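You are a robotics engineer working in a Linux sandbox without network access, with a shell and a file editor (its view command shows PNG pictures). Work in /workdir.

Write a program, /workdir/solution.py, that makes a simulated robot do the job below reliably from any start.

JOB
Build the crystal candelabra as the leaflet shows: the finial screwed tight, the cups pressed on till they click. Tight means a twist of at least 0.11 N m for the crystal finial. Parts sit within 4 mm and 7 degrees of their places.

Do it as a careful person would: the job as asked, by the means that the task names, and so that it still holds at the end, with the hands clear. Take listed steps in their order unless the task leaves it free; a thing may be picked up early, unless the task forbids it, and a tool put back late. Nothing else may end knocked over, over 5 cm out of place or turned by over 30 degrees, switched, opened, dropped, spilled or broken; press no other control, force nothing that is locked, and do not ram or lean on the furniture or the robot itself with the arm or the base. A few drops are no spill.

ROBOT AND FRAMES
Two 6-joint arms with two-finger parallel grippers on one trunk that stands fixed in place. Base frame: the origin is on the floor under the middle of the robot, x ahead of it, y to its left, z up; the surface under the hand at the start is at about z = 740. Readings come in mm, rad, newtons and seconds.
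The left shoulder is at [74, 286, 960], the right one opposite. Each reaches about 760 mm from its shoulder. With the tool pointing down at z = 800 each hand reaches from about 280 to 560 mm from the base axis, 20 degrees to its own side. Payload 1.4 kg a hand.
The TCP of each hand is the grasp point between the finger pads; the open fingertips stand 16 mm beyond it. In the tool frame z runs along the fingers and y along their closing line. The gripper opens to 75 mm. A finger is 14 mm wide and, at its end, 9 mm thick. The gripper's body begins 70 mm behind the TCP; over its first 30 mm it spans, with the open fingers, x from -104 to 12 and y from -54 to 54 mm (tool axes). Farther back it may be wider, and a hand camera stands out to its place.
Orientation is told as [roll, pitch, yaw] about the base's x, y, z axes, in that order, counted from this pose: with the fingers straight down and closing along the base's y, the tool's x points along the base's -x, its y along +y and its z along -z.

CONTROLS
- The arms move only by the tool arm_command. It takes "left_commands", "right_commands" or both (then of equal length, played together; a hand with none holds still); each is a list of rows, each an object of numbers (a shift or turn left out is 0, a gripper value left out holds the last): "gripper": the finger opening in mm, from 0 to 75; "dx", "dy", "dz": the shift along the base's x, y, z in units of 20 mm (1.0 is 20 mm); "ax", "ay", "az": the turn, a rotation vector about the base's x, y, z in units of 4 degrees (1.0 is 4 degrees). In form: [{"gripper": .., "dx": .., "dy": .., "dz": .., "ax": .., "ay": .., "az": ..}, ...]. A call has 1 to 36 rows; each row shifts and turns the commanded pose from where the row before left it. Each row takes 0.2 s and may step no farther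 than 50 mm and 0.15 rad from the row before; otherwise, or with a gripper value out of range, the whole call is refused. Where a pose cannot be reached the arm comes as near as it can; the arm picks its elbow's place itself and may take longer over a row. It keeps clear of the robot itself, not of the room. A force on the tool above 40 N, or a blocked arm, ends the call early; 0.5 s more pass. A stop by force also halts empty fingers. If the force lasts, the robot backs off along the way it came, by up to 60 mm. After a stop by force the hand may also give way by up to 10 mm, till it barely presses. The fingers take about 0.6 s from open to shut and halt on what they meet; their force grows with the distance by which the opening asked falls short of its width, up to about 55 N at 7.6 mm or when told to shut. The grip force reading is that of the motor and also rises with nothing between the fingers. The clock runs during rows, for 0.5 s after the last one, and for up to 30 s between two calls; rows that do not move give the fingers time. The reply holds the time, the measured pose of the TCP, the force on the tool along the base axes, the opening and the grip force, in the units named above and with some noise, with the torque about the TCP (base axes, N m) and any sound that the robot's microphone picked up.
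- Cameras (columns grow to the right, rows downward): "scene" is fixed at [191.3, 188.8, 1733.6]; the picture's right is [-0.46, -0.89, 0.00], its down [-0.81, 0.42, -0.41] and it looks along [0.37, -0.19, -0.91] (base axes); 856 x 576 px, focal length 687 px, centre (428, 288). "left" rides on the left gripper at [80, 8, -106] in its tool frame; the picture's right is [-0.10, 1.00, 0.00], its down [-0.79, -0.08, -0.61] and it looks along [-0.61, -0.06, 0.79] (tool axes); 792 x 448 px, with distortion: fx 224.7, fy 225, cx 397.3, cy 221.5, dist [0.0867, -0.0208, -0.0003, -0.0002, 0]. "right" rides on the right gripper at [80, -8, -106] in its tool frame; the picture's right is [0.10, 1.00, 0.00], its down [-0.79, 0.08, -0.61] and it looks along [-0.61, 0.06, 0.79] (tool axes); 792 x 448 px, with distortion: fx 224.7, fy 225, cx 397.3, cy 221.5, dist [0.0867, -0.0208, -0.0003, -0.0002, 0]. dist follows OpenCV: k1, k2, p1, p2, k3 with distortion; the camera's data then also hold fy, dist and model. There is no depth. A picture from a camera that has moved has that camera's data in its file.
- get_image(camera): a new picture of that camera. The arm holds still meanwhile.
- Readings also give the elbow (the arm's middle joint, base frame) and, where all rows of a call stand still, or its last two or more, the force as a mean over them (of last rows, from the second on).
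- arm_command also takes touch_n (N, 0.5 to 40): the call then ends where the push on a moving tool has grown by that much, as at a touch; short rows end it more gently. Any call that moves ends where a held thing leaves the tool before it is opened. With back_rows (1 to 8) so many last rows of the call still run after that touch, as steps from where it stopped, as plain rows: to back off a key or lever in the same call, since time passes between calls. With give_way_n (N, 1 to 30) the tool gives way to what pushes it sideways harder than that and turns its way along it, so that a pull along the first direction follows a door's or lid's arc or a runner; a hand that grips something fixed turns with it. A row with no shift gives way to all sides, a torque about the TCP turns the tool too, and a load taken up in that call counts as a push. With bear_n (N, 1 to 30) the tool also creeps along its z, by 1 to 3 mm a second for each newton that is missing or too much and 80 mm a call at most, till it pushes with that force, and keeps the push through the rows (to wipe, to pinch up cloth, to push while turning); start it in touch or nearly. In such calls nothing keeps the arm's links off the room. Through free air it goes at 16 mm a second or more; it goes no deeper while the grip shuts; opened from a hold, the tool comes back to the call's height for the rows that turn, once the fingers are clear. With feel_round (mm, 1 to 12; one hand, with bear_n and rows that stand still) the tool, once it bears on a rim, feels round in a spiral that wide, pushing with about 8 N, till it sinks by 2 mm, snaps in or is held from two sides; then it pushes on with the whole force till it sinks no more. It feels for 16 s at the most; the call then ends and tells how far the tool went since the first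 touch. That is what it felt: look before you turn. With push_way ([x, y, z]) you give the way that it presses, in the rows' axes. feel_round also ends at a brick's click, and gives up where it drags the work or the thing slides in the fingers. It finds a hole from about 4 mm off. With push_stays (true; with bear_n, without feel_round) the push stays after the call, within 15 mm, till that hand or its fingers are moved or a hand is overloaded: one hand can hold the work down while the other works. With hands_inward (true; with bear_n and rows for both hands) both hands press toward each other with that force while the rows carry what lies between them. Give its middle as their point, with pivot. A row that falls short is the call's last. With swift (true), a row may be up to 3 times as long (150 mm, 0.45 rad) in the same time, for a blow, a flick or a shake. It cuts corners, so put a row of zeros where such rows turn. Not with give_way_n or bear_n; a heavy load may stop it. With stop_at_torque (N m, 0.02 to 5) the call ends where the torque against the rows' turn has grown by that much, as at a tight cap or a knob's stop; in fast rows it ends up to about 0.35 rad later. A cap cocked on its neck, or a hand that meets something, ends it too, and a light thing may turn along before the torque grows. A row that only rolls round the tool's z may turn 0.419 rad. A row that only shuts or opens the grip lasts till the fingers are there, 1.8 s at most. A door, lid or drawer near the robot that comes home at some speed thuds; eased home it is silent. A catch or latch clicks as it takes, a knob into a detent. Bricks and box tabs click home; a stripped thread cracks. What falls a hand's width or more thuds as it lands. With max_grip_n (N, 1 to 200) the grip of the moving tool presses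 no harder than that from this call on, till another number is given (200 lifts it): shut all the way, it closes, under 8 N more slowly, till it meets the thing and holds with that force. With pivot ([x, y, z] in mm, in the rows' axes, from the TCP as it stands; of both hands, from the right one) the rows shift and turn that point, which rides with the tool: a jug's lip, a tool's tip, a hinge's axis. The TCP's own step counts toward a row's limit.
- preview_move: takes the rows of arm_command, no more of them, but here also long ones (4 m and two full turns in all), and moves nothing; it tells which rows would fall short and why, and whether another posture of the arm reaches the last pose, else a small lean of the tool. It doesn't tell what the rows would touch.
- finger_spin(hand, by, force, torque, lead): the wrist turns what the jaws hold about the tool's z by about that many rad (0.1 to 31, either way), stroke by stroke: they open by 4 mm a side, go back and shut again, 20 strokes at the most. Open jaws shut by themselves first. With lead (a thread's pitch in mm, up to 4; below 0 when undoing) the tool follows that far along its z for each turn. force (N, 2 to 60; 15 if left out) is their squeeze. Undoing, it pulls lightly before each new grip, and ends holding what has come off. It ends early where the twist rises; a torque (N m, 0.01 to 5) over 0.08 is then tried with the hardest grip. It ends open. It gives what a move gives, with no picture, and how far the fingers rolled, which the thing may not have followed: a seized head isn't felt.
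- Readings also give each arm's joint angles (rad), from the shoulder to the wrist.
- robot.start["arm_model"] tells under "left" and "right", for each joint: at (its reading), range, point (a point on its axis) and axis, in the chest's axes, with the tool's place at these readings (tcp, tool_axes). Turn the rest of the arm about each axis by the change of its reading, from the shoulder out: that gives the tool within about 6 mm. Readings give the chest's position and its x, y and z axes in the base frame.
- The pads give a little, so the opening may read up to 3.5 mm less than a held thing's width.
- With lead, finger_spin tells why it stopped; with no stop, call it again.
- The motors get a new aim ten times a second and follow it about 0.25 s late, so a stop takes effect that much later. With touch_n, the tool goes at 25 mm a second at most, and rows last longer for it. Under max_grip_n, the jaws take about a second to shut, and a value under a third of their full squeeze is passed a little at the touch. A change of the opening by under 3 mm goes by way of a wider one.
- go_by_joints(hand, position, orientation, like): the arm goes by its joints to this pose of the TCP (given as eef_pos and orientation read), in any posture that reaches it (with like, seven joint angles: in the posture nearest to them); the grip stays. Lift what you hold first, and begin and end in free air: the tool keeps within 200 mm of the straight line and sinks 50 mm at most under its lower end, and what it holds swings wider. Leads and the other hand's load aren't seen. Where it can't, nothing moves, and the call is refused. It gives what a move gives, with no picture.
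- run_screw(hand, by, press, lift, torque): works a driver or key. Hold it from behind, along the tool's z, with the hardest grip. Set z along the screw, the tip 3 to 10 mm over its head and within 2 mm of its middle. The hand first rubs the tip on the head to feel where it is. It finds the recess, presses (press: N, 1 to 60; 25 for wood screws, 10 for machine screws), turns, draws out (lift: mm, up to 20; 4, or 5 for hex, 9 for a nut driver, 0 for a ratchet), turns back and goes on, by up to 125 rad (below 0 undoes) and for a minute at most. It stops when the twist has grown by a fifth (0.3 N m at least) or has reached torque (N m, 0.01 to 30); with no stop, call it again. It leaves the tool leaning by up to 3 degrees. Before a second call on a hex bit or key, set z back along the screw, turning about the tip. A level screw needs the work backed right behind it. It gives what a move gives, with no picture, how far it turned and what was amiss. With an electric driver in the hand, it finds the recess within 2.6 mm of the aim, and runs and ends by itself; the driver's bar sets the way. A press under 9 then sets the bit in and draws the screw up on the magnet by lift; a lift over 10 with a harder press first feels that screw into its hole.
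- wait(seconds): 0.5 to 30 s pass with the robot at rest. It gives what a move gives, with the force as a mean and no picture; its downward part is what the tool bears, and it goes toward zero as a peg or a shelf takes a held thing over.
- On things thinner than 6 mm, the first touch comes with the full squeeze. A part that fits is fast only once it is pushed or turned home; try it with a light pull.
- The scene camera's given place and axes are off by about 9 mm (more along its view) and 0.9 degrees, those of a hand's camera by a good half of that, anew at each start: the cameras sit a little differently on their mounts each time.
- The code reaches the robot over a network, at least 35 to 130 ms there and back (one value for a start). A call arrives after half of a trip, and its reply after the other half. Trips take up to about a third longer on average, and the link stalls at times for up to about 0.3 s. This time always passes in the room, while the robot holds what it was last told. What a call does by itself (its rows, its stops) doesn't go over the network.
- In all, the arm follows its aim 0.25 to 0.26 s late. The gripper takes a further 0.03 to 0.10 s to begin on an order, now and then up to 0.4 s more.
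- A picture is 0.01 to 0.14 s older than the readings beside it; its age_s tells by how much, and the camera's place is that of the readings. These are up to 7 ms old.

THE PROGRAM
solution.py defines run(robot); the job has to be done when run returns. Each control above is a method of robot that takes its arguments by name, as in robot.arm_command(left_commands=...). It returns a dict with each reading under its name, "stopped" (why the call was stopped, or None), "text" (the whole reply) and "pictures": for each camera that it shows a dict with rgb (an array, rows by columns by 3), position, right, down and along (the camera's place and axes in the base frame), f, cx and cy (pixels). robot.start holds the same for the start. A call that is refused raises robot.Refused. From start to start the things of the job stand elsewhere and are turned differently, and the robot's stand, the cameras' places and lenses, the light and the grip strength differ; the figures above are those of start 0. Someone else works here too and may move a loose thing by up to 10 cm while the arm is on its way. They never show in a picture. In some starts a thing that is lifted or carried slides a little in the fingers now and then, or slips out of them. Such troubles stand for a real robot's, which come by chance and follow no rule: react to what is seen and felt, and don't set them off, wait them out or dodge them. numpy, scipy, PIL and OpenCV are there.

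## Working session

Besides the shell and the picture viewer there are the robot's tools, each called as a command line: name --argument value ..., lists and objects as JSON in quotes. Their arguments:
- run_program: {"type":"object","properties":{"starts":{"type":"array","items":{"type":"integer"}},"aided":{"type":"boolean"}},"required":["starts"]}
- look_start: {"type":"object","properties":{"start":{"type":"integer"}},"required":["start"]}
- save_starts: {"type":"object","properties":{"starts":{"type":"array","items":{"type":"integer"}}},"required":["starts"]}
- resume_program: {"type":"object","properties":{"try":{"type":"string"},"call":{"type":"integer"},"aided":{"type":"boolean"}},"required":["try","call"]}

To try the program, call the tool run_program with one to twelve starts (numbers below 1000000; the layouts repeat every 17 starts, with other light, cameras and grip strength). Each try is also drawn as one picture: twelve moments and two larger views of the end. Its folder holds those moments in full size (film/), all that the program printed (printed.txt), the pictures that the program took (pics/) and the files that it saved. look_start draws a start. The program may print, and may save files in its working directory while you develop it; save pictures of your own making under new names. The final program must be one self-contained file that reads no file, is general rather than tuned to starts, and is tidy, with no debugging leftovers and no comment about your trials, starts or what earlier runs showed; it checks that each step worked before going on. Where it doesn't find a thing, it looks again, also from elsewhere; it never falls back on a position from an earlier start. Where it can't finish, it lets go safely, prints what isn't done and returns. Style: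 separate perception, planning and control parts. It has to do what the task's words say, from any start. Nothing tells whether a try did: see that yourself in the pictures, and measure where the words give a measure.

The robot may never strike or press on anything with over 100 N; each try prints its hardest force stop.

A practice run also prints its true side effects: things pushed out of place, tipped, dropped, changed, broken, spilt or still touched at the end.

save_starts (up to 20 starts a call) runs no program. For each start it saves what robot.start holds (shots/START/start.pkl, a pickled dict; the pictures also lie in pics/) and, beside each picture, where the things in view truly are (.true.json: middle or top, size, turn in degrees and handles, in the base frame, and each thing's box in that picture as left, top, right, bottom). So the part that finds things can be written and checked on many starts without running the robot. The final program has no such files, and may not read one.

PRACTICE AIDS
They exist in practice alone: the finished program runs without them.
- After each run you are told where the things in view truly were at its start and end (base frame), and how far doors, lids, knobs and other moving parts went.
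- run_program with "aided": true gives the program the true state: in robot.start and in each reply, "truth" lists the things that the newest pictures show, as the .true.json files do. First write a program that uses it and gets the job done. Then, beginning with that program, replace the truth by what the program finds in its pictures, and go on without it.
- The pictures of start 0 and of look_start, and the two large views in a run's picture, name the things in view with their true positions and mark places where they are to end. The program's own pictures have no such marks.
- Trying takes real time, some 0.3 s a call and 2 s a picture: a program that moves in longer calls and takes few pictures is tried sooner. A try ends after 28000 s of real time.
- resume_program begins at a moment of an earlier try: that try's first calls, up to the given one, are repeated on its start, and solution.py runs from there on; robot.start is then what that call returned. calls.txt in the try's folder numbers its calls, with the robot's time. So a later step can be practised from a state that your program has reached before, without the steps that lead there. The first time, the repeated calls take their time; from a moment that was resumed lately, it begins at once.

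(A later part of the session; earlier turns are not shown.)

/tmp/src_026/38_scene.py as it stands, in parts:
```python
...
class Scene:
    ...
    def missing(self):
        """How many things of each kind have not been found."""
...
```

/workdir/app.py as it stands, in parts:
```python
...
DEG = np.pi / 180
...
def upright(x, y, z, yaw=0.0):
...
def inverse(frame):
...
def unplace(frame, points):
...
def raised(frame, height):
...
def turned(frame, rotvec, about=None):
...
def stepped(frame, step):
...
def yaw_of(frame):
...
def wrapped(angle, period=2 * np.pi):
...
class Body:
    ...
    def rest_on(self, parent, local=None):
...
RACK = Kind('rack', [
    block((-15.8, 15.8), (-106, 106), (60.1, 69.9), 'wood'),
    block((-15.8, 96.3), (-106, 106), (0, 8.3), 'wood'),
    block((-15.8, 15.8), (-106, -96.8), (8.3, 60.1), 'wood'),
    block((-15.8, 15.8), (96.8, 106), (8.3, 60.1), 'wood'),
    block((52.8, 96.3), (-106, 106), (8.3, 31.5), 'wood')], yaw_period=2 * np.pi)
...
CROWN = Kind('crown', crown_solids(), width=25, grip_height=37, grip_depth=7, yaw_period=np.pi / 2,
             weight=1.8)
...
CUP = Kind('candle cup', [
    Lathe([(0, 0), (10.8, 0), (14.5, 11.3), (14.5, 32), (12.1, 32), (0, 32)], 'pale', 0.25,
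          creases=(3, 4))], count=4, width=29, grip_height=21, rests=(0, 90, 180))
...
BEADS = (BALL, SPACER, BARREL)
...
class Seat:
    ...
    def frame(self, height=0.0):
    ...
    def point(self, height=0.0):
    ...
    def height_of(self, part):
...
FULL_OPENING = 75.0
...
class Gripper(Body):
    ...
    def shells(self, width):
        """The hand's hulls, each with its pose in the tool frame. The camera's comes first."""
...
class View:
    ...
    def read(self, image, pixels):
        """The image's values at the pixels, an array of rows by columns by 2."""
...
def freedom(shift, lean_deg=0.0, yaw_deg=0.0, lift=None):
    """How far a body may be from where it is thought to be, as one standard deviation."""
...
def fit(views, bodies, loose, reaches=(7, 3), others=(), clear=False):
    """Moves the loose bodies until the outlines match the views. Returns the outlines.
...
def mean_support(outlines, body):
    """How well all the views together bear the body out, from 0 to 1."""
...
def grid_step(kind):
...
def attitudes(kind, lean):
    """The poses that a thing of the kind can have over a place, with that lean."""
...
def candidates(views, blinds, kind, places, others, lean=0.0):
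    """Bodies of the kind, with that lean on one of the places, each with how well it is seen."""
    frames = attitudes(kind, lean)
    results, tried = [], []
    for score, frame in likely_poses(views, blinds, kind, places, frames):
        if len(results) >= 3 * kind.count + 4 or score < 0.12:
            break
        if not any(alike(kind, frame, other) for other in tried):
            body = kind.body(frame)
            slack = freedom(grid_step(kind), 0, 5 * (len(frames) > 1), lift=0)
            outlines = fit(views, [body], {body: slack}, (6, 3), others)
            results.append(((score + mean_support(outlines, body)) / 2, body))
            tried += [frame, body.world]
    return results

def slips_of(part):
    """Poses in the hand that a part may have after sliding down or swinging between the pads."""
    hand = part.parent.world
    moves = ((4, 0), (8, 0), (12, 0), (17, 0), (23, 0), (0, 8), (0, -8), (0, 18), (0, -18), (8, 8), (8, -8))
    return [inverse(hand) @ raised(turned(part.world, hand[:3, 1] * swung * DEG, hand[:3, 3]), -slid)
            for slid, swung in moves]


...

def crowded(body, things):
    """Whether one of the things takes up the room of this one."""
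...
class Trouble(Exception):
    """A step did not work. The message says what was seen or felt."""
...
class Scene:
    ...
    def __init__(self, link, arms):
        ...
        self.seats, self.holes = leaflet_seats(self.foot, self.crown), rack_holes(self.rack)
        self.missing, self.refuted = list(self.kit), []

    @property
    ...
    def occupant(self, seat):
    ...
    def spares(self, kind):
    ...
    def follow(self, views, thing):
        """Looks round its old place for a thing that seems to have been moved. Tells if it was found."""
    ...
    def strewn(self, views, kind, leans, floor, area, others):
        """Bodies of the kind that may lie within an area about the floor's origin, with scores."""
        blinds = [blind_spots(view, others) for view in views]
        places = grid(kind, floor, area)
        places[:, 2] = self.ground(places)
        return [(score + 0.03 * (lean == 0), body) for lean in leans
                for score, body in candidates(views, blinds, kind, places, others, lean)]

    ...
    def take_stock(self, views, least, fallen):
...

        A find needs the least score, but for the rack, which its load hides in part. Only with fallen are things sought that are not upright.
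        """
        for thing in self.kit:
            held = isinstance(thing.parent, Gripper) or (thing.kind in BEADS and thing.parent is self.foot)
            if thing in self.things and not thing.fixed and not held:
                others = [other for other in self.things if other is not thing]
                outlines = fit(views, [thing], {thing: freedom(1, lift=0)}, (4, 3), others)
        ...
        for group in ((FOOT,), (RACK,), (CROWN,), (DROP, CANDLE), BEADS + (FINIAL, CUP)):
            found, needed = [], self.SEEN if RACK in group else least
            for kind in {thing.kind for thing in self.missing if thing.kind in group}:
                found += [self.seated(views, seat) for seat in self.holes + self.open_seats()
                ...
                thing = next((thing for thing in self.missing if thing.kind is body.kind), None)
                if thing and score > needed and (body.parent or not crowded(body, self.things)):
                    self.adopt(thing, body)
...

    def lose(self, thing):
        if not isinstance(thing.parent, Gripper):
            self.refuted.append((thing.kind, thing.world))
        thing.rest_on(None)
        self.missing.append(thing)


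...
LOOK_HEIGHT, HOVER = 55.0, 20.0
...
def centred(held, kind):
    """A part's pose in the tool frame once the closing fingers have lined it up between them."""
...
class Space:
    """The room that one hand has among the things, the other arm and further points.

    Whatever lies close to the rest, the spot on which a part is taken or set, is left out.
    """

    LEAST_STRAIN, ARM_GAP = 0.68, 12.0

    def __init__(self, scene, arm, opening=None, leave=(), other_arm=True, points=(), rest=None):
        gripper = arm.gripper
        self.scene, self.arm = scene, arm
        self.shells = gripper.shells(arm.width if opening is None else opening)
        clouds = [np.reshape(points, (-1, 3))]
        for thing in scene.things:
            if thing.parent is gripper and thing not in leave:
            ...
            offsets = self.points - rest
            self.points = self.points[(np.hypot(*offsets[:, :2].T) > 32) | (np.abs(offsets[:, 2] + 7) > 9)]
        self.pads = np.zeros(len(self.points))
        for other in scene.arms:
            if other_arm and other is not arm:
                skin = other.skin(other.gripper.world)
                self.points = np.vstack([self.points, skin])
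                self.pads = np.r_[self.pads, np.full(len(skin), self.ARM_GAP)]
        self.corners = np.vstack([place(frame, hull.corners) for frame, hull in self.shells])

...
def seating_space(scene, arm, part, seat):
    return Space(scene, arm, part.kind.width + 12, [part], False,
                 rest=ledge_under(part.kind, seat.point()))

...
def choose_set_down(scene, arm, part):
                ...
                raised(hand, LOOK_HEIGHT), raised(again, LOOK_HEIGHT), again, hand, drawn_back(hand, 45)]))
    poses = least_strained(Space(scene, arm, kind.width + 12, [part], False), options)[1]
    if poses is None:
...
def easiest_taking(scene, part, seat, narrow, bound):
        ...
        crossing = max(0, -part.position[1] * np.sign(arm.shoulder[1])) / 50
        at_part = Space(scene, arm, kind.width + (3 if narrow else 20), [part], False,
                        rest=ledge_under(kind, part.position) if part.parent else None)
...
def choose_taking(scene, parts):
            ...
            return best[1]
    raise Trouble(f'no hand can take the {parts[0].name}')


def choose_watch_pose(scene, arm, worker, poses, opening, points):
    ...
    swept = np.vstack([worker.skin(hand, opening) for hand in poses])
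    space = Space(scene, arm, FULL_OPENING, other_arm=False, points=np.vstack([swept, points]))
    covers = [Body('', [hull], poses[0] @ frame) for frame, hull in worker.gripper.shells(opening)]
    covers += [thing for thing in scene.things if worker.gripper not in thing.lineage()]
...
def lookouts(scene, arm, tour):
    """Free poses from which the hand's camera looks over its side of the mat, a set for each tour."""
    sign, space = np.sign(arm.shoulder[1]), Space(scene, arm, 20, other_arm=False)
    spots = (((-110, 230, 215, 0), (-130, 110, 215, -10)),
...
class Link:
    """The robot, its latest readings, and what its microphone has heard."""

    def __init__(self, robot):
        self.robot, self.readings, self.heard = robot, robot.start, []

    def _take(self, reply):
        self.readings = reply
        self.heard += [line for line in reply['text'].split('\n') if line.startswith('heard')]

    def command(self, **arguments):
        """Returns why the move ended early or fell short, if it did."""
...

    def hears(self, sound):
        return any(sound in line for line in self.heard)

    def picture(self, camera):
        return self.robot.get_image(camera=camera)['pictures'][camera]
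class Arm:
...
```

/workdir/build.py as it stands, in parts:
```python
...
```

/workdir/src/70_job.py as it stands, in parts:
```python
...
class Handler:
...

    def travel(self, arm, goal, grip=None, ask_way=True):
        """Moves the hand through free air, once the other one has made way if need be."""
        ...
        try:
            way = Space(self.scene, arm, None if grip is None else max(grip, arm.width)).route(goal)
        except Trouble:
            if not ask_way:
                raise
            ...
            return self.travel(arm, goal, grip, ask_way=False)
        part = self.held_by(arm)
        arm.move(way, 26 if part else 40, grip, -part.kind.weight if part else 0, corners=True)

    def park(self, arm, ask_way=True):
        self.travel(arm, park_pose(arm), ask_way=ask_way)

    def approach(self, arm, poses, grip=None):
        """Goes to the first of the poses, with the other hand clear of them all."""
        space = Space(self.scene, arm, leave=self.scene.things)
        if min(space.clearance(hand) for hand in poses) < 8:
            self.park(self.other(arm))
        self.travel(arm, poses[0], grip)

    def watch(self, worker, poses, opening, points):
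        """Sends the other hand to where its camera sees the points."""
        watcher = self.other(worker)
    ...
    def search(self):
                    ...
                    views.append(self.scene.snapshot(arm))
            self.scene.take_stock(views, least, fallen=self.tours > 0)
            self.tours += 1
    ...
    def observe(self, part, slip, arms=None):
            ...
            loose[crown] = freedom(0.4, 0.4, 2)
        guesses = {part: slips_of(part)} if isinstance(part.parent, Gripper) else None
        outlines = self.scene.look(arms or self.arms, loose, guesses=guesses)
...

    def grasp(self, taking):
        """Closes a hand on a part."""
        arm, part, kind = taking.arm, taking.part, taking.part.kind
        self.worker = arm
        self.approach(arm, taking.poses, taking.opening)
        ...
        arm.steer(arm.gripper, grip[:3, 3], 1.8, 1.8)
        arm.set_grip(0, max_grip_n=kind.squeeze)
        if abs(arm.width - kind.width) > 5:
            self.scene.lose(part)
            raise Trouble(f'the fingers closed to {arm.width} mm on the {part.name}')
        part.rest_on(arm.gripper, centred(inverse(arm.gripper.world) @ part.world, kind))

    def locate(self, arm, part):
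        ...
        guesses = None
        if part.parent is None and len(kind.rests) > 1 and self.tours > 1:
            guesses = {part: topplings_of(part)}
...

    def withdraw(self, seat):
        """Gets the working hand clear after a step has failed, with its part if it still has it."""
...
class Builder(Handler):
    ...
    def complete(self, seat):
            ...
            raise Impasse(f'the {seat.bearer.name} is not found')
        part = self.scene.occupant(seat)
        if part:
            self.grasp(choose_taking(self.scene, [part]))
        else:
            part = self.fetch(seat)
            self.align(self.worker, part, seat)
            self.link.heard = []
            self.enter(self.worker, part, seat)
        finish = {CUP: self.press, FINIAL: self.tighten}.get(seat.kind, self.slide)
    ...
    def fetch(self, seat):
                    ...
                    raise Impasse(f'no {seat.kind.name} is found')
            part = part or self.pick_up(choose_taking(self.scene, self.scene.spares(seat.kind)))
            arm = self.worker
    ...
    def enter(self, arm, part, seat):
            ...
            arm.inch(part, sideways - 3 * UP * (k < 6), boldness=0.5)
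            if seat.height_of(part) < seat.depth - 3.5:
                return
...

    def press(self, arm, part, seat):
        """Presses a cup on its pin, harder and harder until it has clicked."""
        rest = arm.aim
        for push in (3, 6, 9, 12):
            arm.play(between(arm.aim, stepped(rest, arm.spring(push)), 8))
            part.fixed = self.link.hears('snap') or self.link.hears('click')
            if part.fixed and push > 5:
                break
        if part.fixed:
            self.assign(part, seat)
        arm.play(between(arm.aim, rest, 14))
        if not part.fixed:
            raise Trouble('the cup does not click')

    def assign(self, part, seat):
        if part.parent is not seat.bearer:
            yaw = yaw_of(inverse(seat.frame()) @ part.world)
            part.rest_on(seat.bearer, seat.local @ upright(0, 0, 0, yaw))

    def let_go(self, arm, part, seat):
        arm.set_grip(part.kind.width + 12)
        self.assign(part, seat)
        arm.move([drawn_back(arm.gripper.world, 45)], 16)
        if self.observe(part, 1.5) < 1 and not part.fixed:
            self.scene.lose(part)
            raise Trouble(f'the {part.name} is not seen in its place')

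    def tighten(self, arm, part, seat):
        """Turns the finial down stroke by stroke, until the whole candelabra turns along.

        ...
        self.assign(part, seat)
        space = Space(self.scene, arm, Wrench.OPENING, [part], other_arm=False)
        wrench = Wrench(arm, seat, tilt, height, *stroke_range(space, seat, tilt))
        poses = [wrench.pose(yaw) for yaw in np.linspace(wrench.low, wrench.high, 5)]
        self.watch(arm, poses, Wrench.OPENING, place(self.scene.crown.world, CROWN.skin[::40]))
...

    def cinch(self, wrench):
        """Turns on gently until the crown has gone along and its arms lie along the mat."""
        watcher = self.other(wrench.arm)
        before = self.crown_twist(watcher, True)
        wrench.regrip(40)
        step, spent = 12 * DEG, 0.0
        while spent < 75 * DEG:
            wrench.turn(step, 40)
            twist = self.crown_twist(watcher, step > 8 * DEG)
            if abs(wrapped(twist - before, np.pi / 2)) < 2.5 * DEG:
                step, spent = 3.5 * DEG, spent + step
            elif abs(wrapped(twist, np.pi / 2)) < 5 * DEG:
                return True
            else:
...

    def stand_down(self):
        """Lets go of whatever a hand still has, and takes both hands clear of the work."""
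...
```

```bash
cd /workdir && cat t13.py
```

```text
# offline: plan the handling of a part lying anywhere
from devhook import *
def fake_move(self,poses,pace=30,grip=None,push=0,corners=False,**k):
    for h in poses:
        for g in between(self.gripper.world,h,60):
            if self._solve(g)[1] is None: raise Trouble('unreachable in move')
            teleport(self,g)
    if grip is not None: self.set_grip(grip)
def fake_grip(self,w,**k):
    self.link.readings[self.side+'_width']=w if w else S['kind'].width; self.refresh()
Arm.move=fake_move; Arm.set_grip=fake_grip; Arm.steer=lambda self,b,goal,*a:teleport(self,shifted(self.gripper.world,goal-b.position))
Handler.locate=lambda *a:None; Handler.observe=lambda *a:1
story=[]
def search(self):
    for p in list(self.scene.missing):
        k=p.kind; a=p.world[:3,2]; lean=min(list(k.rests)+([np.pi-r for r in k.rests] if k in BEADS else []),key=lambda r:abs(r-lean_of(p.world))); c=place(p.world,UP*k.height/2)
        p.world=upright(c[0],c[1],self.scene.level,np.arctan2(a[1],a[0]))@k.resting(lean); self.scene.missing.remove(p)
        story.append(f'rest{lean/DEG:.0f}@{c[0]:.0f},{c[1]:.0f},az{np.arctan2(a[1],a[0])/DEG:.0f}')
    for arm in self.arms: self.park(arm)
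Handler.search=search; app.print=lambda *a:None
import devhook; devhook.say=devhook.log=lambda *a:None
_ct=choose_taking
def ct(sc,parts):
    r=_ct(sc,parts); y,t=np.degrees(yaw_and_tilt(r.poses[-1])); S['kind']=r.part.kind
    story.append(f"{r.arm.side[0]}(y{y:.0f},t{t:.0f},th{yaw_and_tilt(r.grip)[1]/DEG:.0f}{',back' if r.way_out[2]<.9 else ''}{',narrow' if r.opening<r.part.kind.width+15 else ''}{',OTHER' if r.part not in parts else ''})"); return r
app.choose_taking=ct
def case(kind,lean,x,y,az):
    f={BALL:'8_stock',SPACER:'37_bead',BARREL:'67_spacer',FINIAL:'127_crown',DROP:'329_drop'}.get(kind,'372_trouble')
    b=S['b']=load(f'runs/026_start1/state_{f}.pkl'); sc=b.scene; S['kind']=kind; story.clear()
    def fill(k,keep):
        for s in sorted([s for s in sc.seats if s.kind is k],key=lambda s:-np.linalg.norm(s.point()[:2]))[:4-keep]:
            p=min(sc.spares(k),key=lambda t:np.linalg.norm(t.position[:2])); p.rest_on(s.bearer,s.local); p.fixed=k is CUP
    if kind is CUP: fill(CUP,1)
    if kind is CANDLE: fill(CUP,0); fill(CANDLE,1)
    for arm in b.arms: teleport(arm,park_pose(arm))
    p=sc.spares(kind)[0]; p.rest_on(None); p.world=upright(x,y,sc.level,az*DEG)@kind.resting(lean*DEG)
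    if crowded(p,[t for t in sc.things if t is not p]): return None
    t=time.process_time()
    try: b.fetch(sc.unfinished()[0]); r='OK  '
    except (Trouble,Impasse) as e: r='FAIL'; story.append(str(e))
    print(r,kind.name.split()[-1],lean,(x,y),'az',az,'cpu%.0f'%(time.process_time()-t),*story,flush=True); return r
if __name__=='__main__':
    rng=np.random.default_rng(int(sys.argv[1]))
    for kind in (CUP,DROP,CANDLE,FINIAL,BARREL,CUP,DROP,CANDLE)*int(sys.argv[2]):
        while 1:
            u=rng.uniform(); src={CUP:(455,-230),DROP:(480,-230),CANDLE:(480,-230),FINIAL:(383,-230),BARREL:(390,150)}[kind]
            x,y=(np.array(src)*(1-u)+u*np.array([450,-30])+rng.normal(0,25,2)).round().astype(int).tolist()
            if case(kind,round(rng.choice(kind.rests)/DEG),x,y,int(rng.integers(-180,180))): break
```

```bash
cd /workdir && cp -r src /tmp/src_033 && python3 - <<'E'
import re
def sub(f,a,b,n=1):
    s=open(f'src/{f}.py').read(); assert s.count(a)==n,(f,a,s.count(a)); open(f'src/{f}.py','w').write(s.replace(a,b))
# --- finder
sub('35_find','''    frames = attitudes(kind, lean)
    results, tried = [], []
''','''    frames = attitudes(kind, lean)
    slack = freedom(grid_step(kind), 0, 5 * (len(frames) > 1), lift=0)
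    results, tried = [], []
''')
sub('35_find','''            body = kind.body(frame)
            slack = freedom(grid_step(kind), 0, 5 * (len(frames) > 1), lift=0)
            outlines = fit(views, [body], {body: slack}, (6, 3), others)
            results.append(((score + mean_support(outlines, body)) / 2, body))
            tried += [frame, body.world]
''','''            fits = []
            for reaches in [(6, 3), (24, 12, 6, 3)] if kind.yaw_period else [(6, 3)]:
                body = kind.body(frame)
                outlines = fit(views, [body], {body: slack}, reaches, others)
                fits.append(((score + mean_support(outlines, body)) / 2, body))
            results.append(max(fits, key=first))
            tried += [frame, results[-1][1].world]
''')
sub('35_find','''    """Poses in the hand that a part may have after sliding down or swinging between the pads."""
    hand = part.parent.world
    moves = ((4, 0), (8, 0), (12, 0), (17, 0), (23, 0), (0, 8), (0, -8), (0, 18), (0, -18), (8, 8), (8, -8))
    return [inverse(hand) @ raised(turned(part.world, hand[:3, 1] * swung * DEG, hand[:3, 3]), -slid)
            for slid, swung in moves]
''','''    """Poses in the hand that a part may have after sliding down between the pads."""
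    return [inverse(part.parent.world) @ raised(part.world, -slid) for slid in (4, 8, 12, 17, 23)]
''')
# --- scene
sub('38_scene','''        self.missing, self.refuted = list(self.kit), []
''','''        self.missing, self.upset, self.refuted = list(self.kit), set(), []
''')
sub('38_scene','''        """Bodies of the kind that may lie within an area about the floor's origin, with scores."""
''','''        """Bodies of the kind that may lie within an area about the floor's origin, with scores.

        Upright ones are favoured, and so is the rack, which its load hides in part.
        """
''')
sub('38_scene','''        return [(score + 0.03 * (lean == 0), body) for lean in leans
''','''        return [(score + 0.03 * (lean == 0) + 0.06 * (kind is RACK), body) for lean in leans
''')
sub('38_scene','''        A find needs the least score, but for the rack, which its load hides in part. Only with fallen are things sought that are not upright.
        """
        for thing in self.kit:
            held = isinstance(thing.parent, Gripper) or (thing.kind in BEADS and thing.parent is self.foot)
            if thing in self.things and not thing.fixed and not held:
''','''        A find needs the least score. Only with fallen are things sought that are not upright.
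        """
        if self.rack in self.things:
            self.follow(views, self.rack)
        for thing in self.kit:
            threaded = thing.kind in BEADS and thing.parent is self.foot
            if thing in self.things and not (thing.fixed or threaded or is_held(thing)):
''')
sub('38_scene','''            found, needed = [], self.SEEN if RACK in group else least
''','''            found = []
''')
sub('38_scene','''score > needed and''','''score > least and''')
sub('38_scene','''    def lose(self, thing):
        if not isinstance(thing.parent, Gripper):
            self.refuted.append((thing.kind, thing.world))
        thing.rest_on(None)
        self.missing.append(thing)
''','''    def assign(self, part, seat):
        """Takes the part to be sitting in the seat from now on."""
        if part.parent is not seat.bearer:
            yaw = yaw_of(inverse(seat.frame()) @ part.world)
            part.rest_on(seat.bearer, seat.local @ upright(0, 0, 0, yaw))

    def lose(self, thing):
        """Gives up what is known of the thing's place, so that it is sought anew."""
        if not is_held(thing):
            self.refuted.append((thing.kind, thing.world))
        thing.rest_on(None)
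        self.upset.add(thing)
        if thing not in self.missing:
            self.missing.append(thing)
''')
sub('38_scene','''def crowded(body, things):''','''def is_held(thing):
    return isinstance(thing.parent, Gripper)


def crowded(body, things):''')
# --- planning
sub('50_plan','''    """The room that one hand has among the things, the other arm and further points.

    Whatever lies close to the rest, the spot on which a part is taken or set, is left out.
    """

    LEAST_STRAIN, ARM_GAP = 0.68, 12.0

    def __init__(self, scene, arm, opening=None, leave=(), other_arm=True, points=(), rest=None):
        gripper = arm.gripper
        self.scene, self.arm = scene, arm
        self.shells = gripper.shells(arm.width if opening is None else opening)
        clouds = [np.reshape(points, (-1, 3))]
''','''    """The room that one hand has among the things and beside the points on the other arm.

    Whatever lies close to the rest, the spot on which a part is taken or set, is left out.
    """

    LEAST_STRAIN, ARM_GAP = 0.68, 21.0

    def __init__(self, scene, arm, opening=None, leave=(), other_arm=(), rest=None):
        gripper = arm.gripper
        self.scene, self.arm = scene, arm
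        self.shells = gripper.shells(arm.width if opening is None else opening)
        clouds = [np.zeros((0, 3))]
''')
sub('50_plan','''            self.points = self.points[(np.hypot(*offsets[:, :2].T) > 32) | (np.abs(offsets[:, 2] + 7) > 9)]
        self.pads = np.zeros(len(self.points))
        for other in scene.arms:
            if other_arm and other is not arm:
                skin = other.skin(other.gripper.world)
                self.points = np.vstack([self.points, skin])
                self.pads = np.r_[self.pads, np.full(len(skin), self.ARM_GAP)]
''','''            beside = (np.hypot(*offsets[:, :2].T) > 32) | (np.abs(offsets[:, 2] + 7) > 9)
            self.points = self.points[beside]
        self.pads = np.r_[np.zeros(len(self.points)), np.full(len(other_arm), self.ARM_GAP)]
        self.points = np.vstack([self.points, np.reshape(other_arm, (-1, 3))])
''')
sub('50_plan','''    return Space(scene, arm, part.kind.width + 12, [part], False,
                 rest=ledge_under(part.kind, seat.point()))''','''    return Space(scene, arm, part.kind.width + 12, [part], rest=ledge_under(part.kind, seat.point()))''')
sub('50_plan','''kind.width + 12, [part], False), options)''','''kind.width + 12, [part]), options)''')
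sub('50_plan','''(3 if narrow else 20), [part], False,''','''(3 if narrow else 20), [part],''')
sub('50_plan','''    raise Trouble(f'no hand can take the {parts[0].name}')
''','''    return None
''')
sub('50_plan','''    space = Space(scene, arm, FULL_OPENING, other_arm=False, points=np.vstack([swept, points]))
''','''    space = Space(scene, arm, FULL_OPENING, other_arm=np.vstack([swept, points]))
''')
sub('50_plan','''Space(scene, arm, 20, other_arm=False)''','''Space(scene, arm, 20)''')
# --- control
sub('60_control','''    """The robot, its latest readings, and what its microphone has heard."""''','''    """The robot, its latest readings, and whether its microphone has heard a click."""''')
sub('60_control','''self.robot, self.readings, self.heard = robot, robot.start, []''','''self.robot, self.readings, self.clicked = robot, robot.start, False''')
sub('60_control','''        self.heard += [line for line in reply['text'].split('\\n') if line.startswith('heard')]
''','''        self.clicked |= any(line.startswith('heard') and ('snap' in line or 'click' in line)
                            for line in reply['text'].split('\\n'))
''')
sub('60_control','''    def hears(self, sound):
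        return any(sound in line for line in self.heard)

''','')
# --- job
sub('70_job','''        try:
            way = Space(self.scene, arm, None if grip is None else max(grip, arm.width)).route(goal)
''','''        try:
            way = self.space(arm, max(grip or 0, arm.width)).route(goal)
''')
sub('70_job','''    def travel(self, arm, goal, grip=None, ask_way=True):''','''    def space(self, arm, opening=None, leave=()):
        """The room that the hand has with the other arm where it is now."""
        other = self.other(arm)
        return Space(self.scene, arm, opening, leave, other.skin(other.gripper.world))

    def travel(self, arm, goal, grip=None, ask_way=True):''')
sub('70_job','''        space = Space(self.scene, arm, leave=self.scene.things)
        if min(space.clearance(hand) for hand in poses) < 8:''','''        space = self.space(arm, grip, leave=self.scene.things)
        if min(space.clearance(hand) for hand in poses) < 20:''')
sub('70_job','''fallen=self.tours > 0)''','''fallen=bool(self.scene.upset) or self.tours > 3)''')
sub('70_job','''if isinstance(part.parent, Gripper) else None''','''if is_held(part) else None''')
sub('70_job','''    def grasp(self, taking):
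        """Closes a hand on a part."""
        arm, part, kind = taking.arm, taking.part, taking.part.kind
''','''    def plan_taking(self, parts):
        """A way to take one of the parts. Where there is none, their places are doubted."""
        taking = choose_taking(self.scene, parts)
        if taking is None:
            for part in parts:
                self.scene.lose(part)
            raise Trouble(f'no hand can take the {parts[0].name}')
        return taking

    def close_on(self, arm, part):
        """Shuts the fingers, which stand round the part."""
        arm.set_grip(0, max_grip_n=part.kind.squeeze)
        if abs(arm.width - part.kind.width) > 5:
            self.scene.lose(part)
            raise Trouble(f'the fingers closed to {arm.width} mm on the {part.name}')
        part.rest_on(arm.gripper, centred(inverse(arm.gripper.world) @ part.world, part.kind))

    def grasp(self, taking):
        """Brings a hand to a part and closes it."""
        arm, part, kind = taking.arm, taking.part, taking.part.kind
''')
sub('70_job','''        arm.set_grip(0, max_grip_n=kind.squeeze)
        if abs(arm.width - kind.width) > 5:
            self.scene.lose(part)
            raise Trouble(f'the fingers closed to {arm.width} mm on the {part.name}')
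        part.rest_on(arm.gripper, centred(inverse(arm.gripper.world) @ part.world, kind))
''','''        self.close_on(arm, part)
''')
sub('70_job','''len(kind.rests) > 1 and self.tours > 1:''','''len(kind.rests) > 1 and part in self.scene.upset:''')
sub('70_job','''        part = self.held_by(arm)
        if part and arm.width > 0.4 * part.kind.width:
            rise = seat.depth + HOVER - seat.height_of(part)
            if rise > 0 and np.hypot(*unplace(seat.frame(), part.position)[:2]) < 15:
                arm.move([raised(arm.gripper.world, rise)], 8, push=-part.kind.weight)
            return
        if part:
            self.scene.lose(part)
        if arm.width < seat.kind.width + 8:
            arm.set_grip(seat.kind.width + 12)
        space = Space(self.scene, arm)
''','''        part = self.held_by(arm)
        if part and self.has_clicked(part, seat):
            self.scene.assign(part, seat)
            part.fixed = True
        elif part and arm.width > 0.4 * part.kind.width:
            rise = seat.depth + HOVER - seat.height_of(part)
            if rise > 0 and np.hypot(*unplace(seat.frame(), part.position)[:2]) < 15:
                arm.move([raised(arm.gripper.world, rise)], 8, push=-part.kind.weight)
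            return
        elif part:
            self.scene.lose(part)
        if arm.width < seat.kind.width + 8:
            arm.set_grip(seat.kind.width + 12)
        space = self.space(arm)
''')
sub('70_job','''    def withdraw(self, seat):''','''    def has_clicked(self, part, seat):
        near = np.linalg.norm(part.position - seat.point()) < 12
        return part.kind is CUP and near and self.link.clicked

    def withdraw(self, seat):''')
sub('70_job','''        part = self.scene.occupant(seat)
        if part:
            self.grasp(choose_taking(self.scene, [part]))
        else:
            part = self.fetch(seat)
            self.align(self.worker, part, seat)
            self.link.heard = []
''','''        part, self.link.clicked = self.scene.occupant(seat), False
        if part:
            self.grasp(self.plan_taking([part]))
        else:
            part = self.fetch(seat)
            self.link.clicked = False
            self.align(self.worker, part, seat)
''')
sub('70_job','''self.pick_up(choose_taking(self.scene, self.scene.spares(seat.kind)))''','''self.pick_up(self.plan_taking(self.scene.spares(seat.kind)))''')
sub('70_job','''            if seat.height_of(part) < seat.depth - 3.5:''','''            if seat.height_of(part) < seat.depth - 3.5 or self.has_clicked(part, seat):''')
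s=open('src/70_job.py').read()
a=s.index('    def press(self'); b=s.index('    def let_go(')
s=s[:a]+'''    def press(self, arm, part, seat):
        """Presses a cup on its pin until it clicks. If it doesn't, it may settle in open fingers."""
        for _ in range(2):
            rest = arm.aim
            for push in (3, 6, 9):
                arm.play(between(arm.aim, stepped(rest, arm.spring(push)), 8))
                if self.link.clicked and push > 5:
                    break
            arm.play(between(arm.aim, rest, 14))
            if self.link.clicked:
                part.fixed = True
                return
            arm.set_grip(CUP.width + 7)
            part.rest_on(seat.bearer, raised(seat.local, 1.5))
            self.close_on(arm, part)
        raise Trouble('the cup does not click')

'''+s[b:]
a=s.index('    def cinch(self'); b=s.index('    def stand_down(')
s=s[:a]+'''    def cinch(self, wrench):
        """Turns on in small steps with a firm grip. Tells whether the crown has gone along."""
        watcher = self.other(wrench.arm)
        before = self.crown_twist(watcher, widely=True)
        wrench.regrip(40)
        for step in [12] + [3.5] * 18:
            wrench.turn(step * DEG, 40)
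            twist = self.crown_twist(watcher, widely=step > 8) - before
            if abs(wrapped(twist, CROWN.yaw_period)) > 2.5 * DEG:
                return True
        return False

'''+s[b:]
s=s.replace('self.assign(part, seat)','self.scene.assign(part, seat)')
s=s.replace("Space(self.scene, arm, Wrench.OPENING, [part], other_arm=False)","Space(self.scene, arm, Wrench.OPENING, [part])")
s=s.replace("np.linspace(wrench.low, wrench.high, 5)]","np.linspace(wrench.low, wrench.high, 13)]")
open('src/70_job.py','w').write(s)
E
grep -n "Space(" src/*.py; python3 build.py dev; awk 'length>100{print FILENAME": "FNR": "length}' src/*.py | wc -l
```

```text
src/50_plan.py:175:    return Space(scene, arm, part.kind.width + 12, [part], rest=ledge_under(part.kind, seat.point()))
src/50_plan.py:232:    poses = least_strained(Space(scene, arm, kind.width + 12, [part]), options)[1]
src/50_plan.py:281:        at_part = Space(scene, arm, kind.width + (3 if narrow else 20), [part],
src/50_plan.py:323:    space = Space(scene, arm, FULL_OPENING, other_arm=np.vstack([swept, points]))
src/50_plan.py:358:    sign, space = np.sign(arm.shoulder[1]), Space(scene, arm, 20)
src/70_job.py:69:        return Space(self.scene, arm, opening, leave, other.skin(other.gripper.world))
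src/70_job.py:378:        space = Space(self.scene, arm, Wrench.OPENING, [part])
55
```

```bash
cd /workdir && python3 -m black --version; python3 -m pyflakes --version; python3 -m pycodestyle --version; awk 'length>100{print FILENAME":"FNR": "$0}' src/*.py | sed 's/^src\///'
```

```text
10_geometry.py:213:         self.lines = {tuple(sorted(np.delete(face, k))) for face in hull.simplices for k in range(3)}
20_kit.py:63: MAT = [Wire([a, b], unit(a + b), 'felt', 0.2) for a, b in zip(MAT_CORNERS, np.roll(MAT_CORNERS, 1, 0))]
20_kit.py:160:         self.rail = Body('rail', [Wire([(2.1, y if side == 'right' else -y, -71.2) for y in (2, 20)],
20_kit.py:167:         corners = [(x, y, z) for x, thick, z in ((7, 7, 16), (-8, 7, 14), (7, 25, -50), (7, 25, -70),
30_fit.py:42:         coarse = cv2.resize(np.uint8(self.rgb), None, fx=0.25, fy=0.25, interpolation=cv2.INTER_AREA)
30_fit.py:177:                 trust[chosen] *= (0.1 + 0.9 * inside) * (1 - SAME_COLOUR.get(colour, 0.6) * outside * inside)
30_fit.py:185:         peak = offsets[1:-1] + 0.25 * (before - after) / np.minimum(before - 2 * here + after, -1e-6)
35_find.py:24:         mask = cv2.morphologyEx(np.uint8(view.colours['felt'] > 0.6), cv2.MORPH_OPEN, np.ones((5, 5)))
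35_find.py:35:         cover = cv2.GaussianBlur(cv2.blur(felt, tuple(int(n) for n in MAT_SIZE[::-1] / cell)), (0, 0), 2)
35_find.py:57:         across = outline.normal[rim] * (1 + tolerance * np.linalg.norm(outline.rate[rim], axis=1))[:, None]
35_find.py:122:         main = max(kind.solids, key=lambda solid: solid.radius) if kind is FINIAL else kind.solids[0]
35_find.py:142:             guesses += [(scores[i], pose(origins[i], frame[:3, :3])) for i in np.argsort(-scores)[:900]]
35_find.py:180:     floor = upright(*middle[:2], place(part.world, kind.skin)[:, 2].min(), np.arctan2(axis[1], axis[0]))
38_scene.py:10:         if (within & (np.abs(points[:, 2] - body.kind.height / 2) < body.kind.height / 2 - 2)).any():
38_scene.py:54:             if thing.kind is seat.kind and thing.parent is seat.bearer and thing not in self.missing:
38_scene.py:117:             body in grippers or body in guesses or loose.get(body, [0])[0] > 2 for body in thing.lineage())]
38_scene.py:125:             outlines = fit(views, [self.mat] + self.things, {**hands, **loose}, reaches, self.hands())
38_scene.py:126:             gone = [thing for thing in self.things if thing.parent is None and verdict(outlines, thing) < 0]
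38_scene.py:136:         """Looks round its old place for a thing that seems to have been moved. Tells if it was found."""
38_scene.py:194:                           if seat.kind is kind and seat.bearer in self.things and not self.occupant(seat)]
38_scene.py:218:         thing.world = pose(body.position, self.mat.world[:3, :3]) if thing is self.foot else body.world
50_plan.py:79:             near = np.einsum('ij,ij->i', offsets, offsets) < (hull.radius + nearest + self.ARM_GAP) ** 2
50_plan.py:81:                 nearest = min(nearest, (hull.distance(unplace(frame, points[near])) - self.pads[near]).min())
50_plan.py:114:                                   for top in (0, *tops) for back in (0, 70, 140) if top > end[2, 3] or back])
50_plan.py:115:         ways = sorted(([ends[0], a, b, goal] for a in sides[0] for b in sides[1]), key=lambda way: sum(
50_plan.py:127:                     worst = max(worst, needed[0] - self.clearance(hand, 24), needed[1] - self.height(hand))
50_plan.py:130:                 reached = worst < 10 and all(self.arm.margin(hand) > 0 for hand in between(a, b, 90))
50_plan.py:137:                     return [hand for hand in (a, b) if hand is not start and hand is not goal] + [goal]
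50_plan.py:175:     return Space(scene, arm, part.kind.width + 12, [part], rest=ledge_under(part.kind, seat.point()))
50_plan.py:229:             again = pose(spot + UP * 20, tool_axes(yaw + np.pi * (rest < 0), (-10 if rest else 40) * DEG))
50_plan.py:231:                 raised(hand, LOOK_HEIGHT), raised(again, LOOK_HEIGHT), again, hand, drawn_back(hand, 45)]))
50_plan.py:299:     parts = sorted(parts, key=lambda part: np.linalg.norm(part.position[:2]) + 1000 * lean_of(part.world))
50_plan.py:308:             cost, taking = easiest_taking(scene, part, scene.seat_for(part), narrow, best[0] - 2 * order)
50_plan.py:336:         costs.append(np.linalg.norm(sight) / 120 + 2.5 * (unit(sight * (1, 1, 0)) @ other_sight) ** 2
50_plan.py:342:             own = [Body('', [hull], hand @ frame) for frame, hull in arm.gripper.shells(FULL_OPENING)[1:]]
50_plan.py:357:     """Free poses from which the hand's camera looks over its side of the mat, a set for each tour."""
50_plan.py:364:         hands = [scene.mat.world @ pose((ahead - back, sign * across, height), tool_axes(sign * yaw * DEG, 18 * DEG))
50_plan.py:366:         poses += [hand for hand in hands if space.clearance(hand) > 25 and arm.margin(hand) > 0.03][:1]
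60_control.py:92:         angles = self.chain.solve(stepped(hand, -difference(self.gripper.world, self.reading)), self.angles)
60_control.py:131:             rows = [dict(zip(('dx', 'dy', 'dz', 'ax', 'ay', 'az'), map(float, step))) for step in steps]
60_control.py:136:             self._track_play(np.array(steps[-4:]) * np.repeat([20, 4 * DEG], 3), difference(self.reading, before))
60_control.py:144:         """Goes through the poses by at most pace a row, aiming ahead by what friction holds back."""
60_control.py:150:                 reading = stepped(reading, self._joint_step(angles, lag + self._windup(angles, push)))
60_control.py:161:         return (jacobian[:3] + np.cross(jacobian[3:].T, body.position - self.gripper.position).T)[:, :3]
60_control.py:185:             shift = np.r_[error[:2], max(error[2], -3) if abs(error[2]) > upwards else min(error[2], 0)]
70_job.py:36:         options = {'stop_at_torque': 0.13} if self.height < 1.1 else {'push': 2.0 * (self.strokes < 3)}
70_job.py:73:         if grip is None and np.abs(difference(goal, arm.gripper.world) / freedom(9, 2, 2)).max() < 1:
70_job.py:293:         """Carries a part over the seat. One that is held the wrong way is set down and taken anew."""
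70_job.py:303:             poses = choose_seating(space, seat, inverse(part.local))[1] if part.kind is seat.kind else None
70_job.py:307:                 self.watch(arm, [poses[0], *poses[-2:], arm.gripper.world], part.kind.width + 12, points)
70_job.py:325:         """Lowers the part into the mouth of its seat. On the rim, it feels round with a light touch."""
70_job.py:339:             arm.move([carrying(arm.gripper.world, part, seat.frame(goal))], 7, push=-part.kind.weight)
70_job.py:344:         """Presses a cup on its pin until it clicks. If it doesn't, it may settle in open fingers."""
70_job.py:382:         while wrench.strokes < 12 + 2 * np.pi * THREAD_LENGTH / THREAD_PITCH / (wrench.high - wrench.low) * 1.5:
70_job.py:411:         steps += [lambda: self.held_by(self.worker) and self.set_down(self.worker, self.held_by(self.worker))]
python3.13: No module named black
python3.13: No module named pyflakes
python3.13: No module named pycodestyle
```

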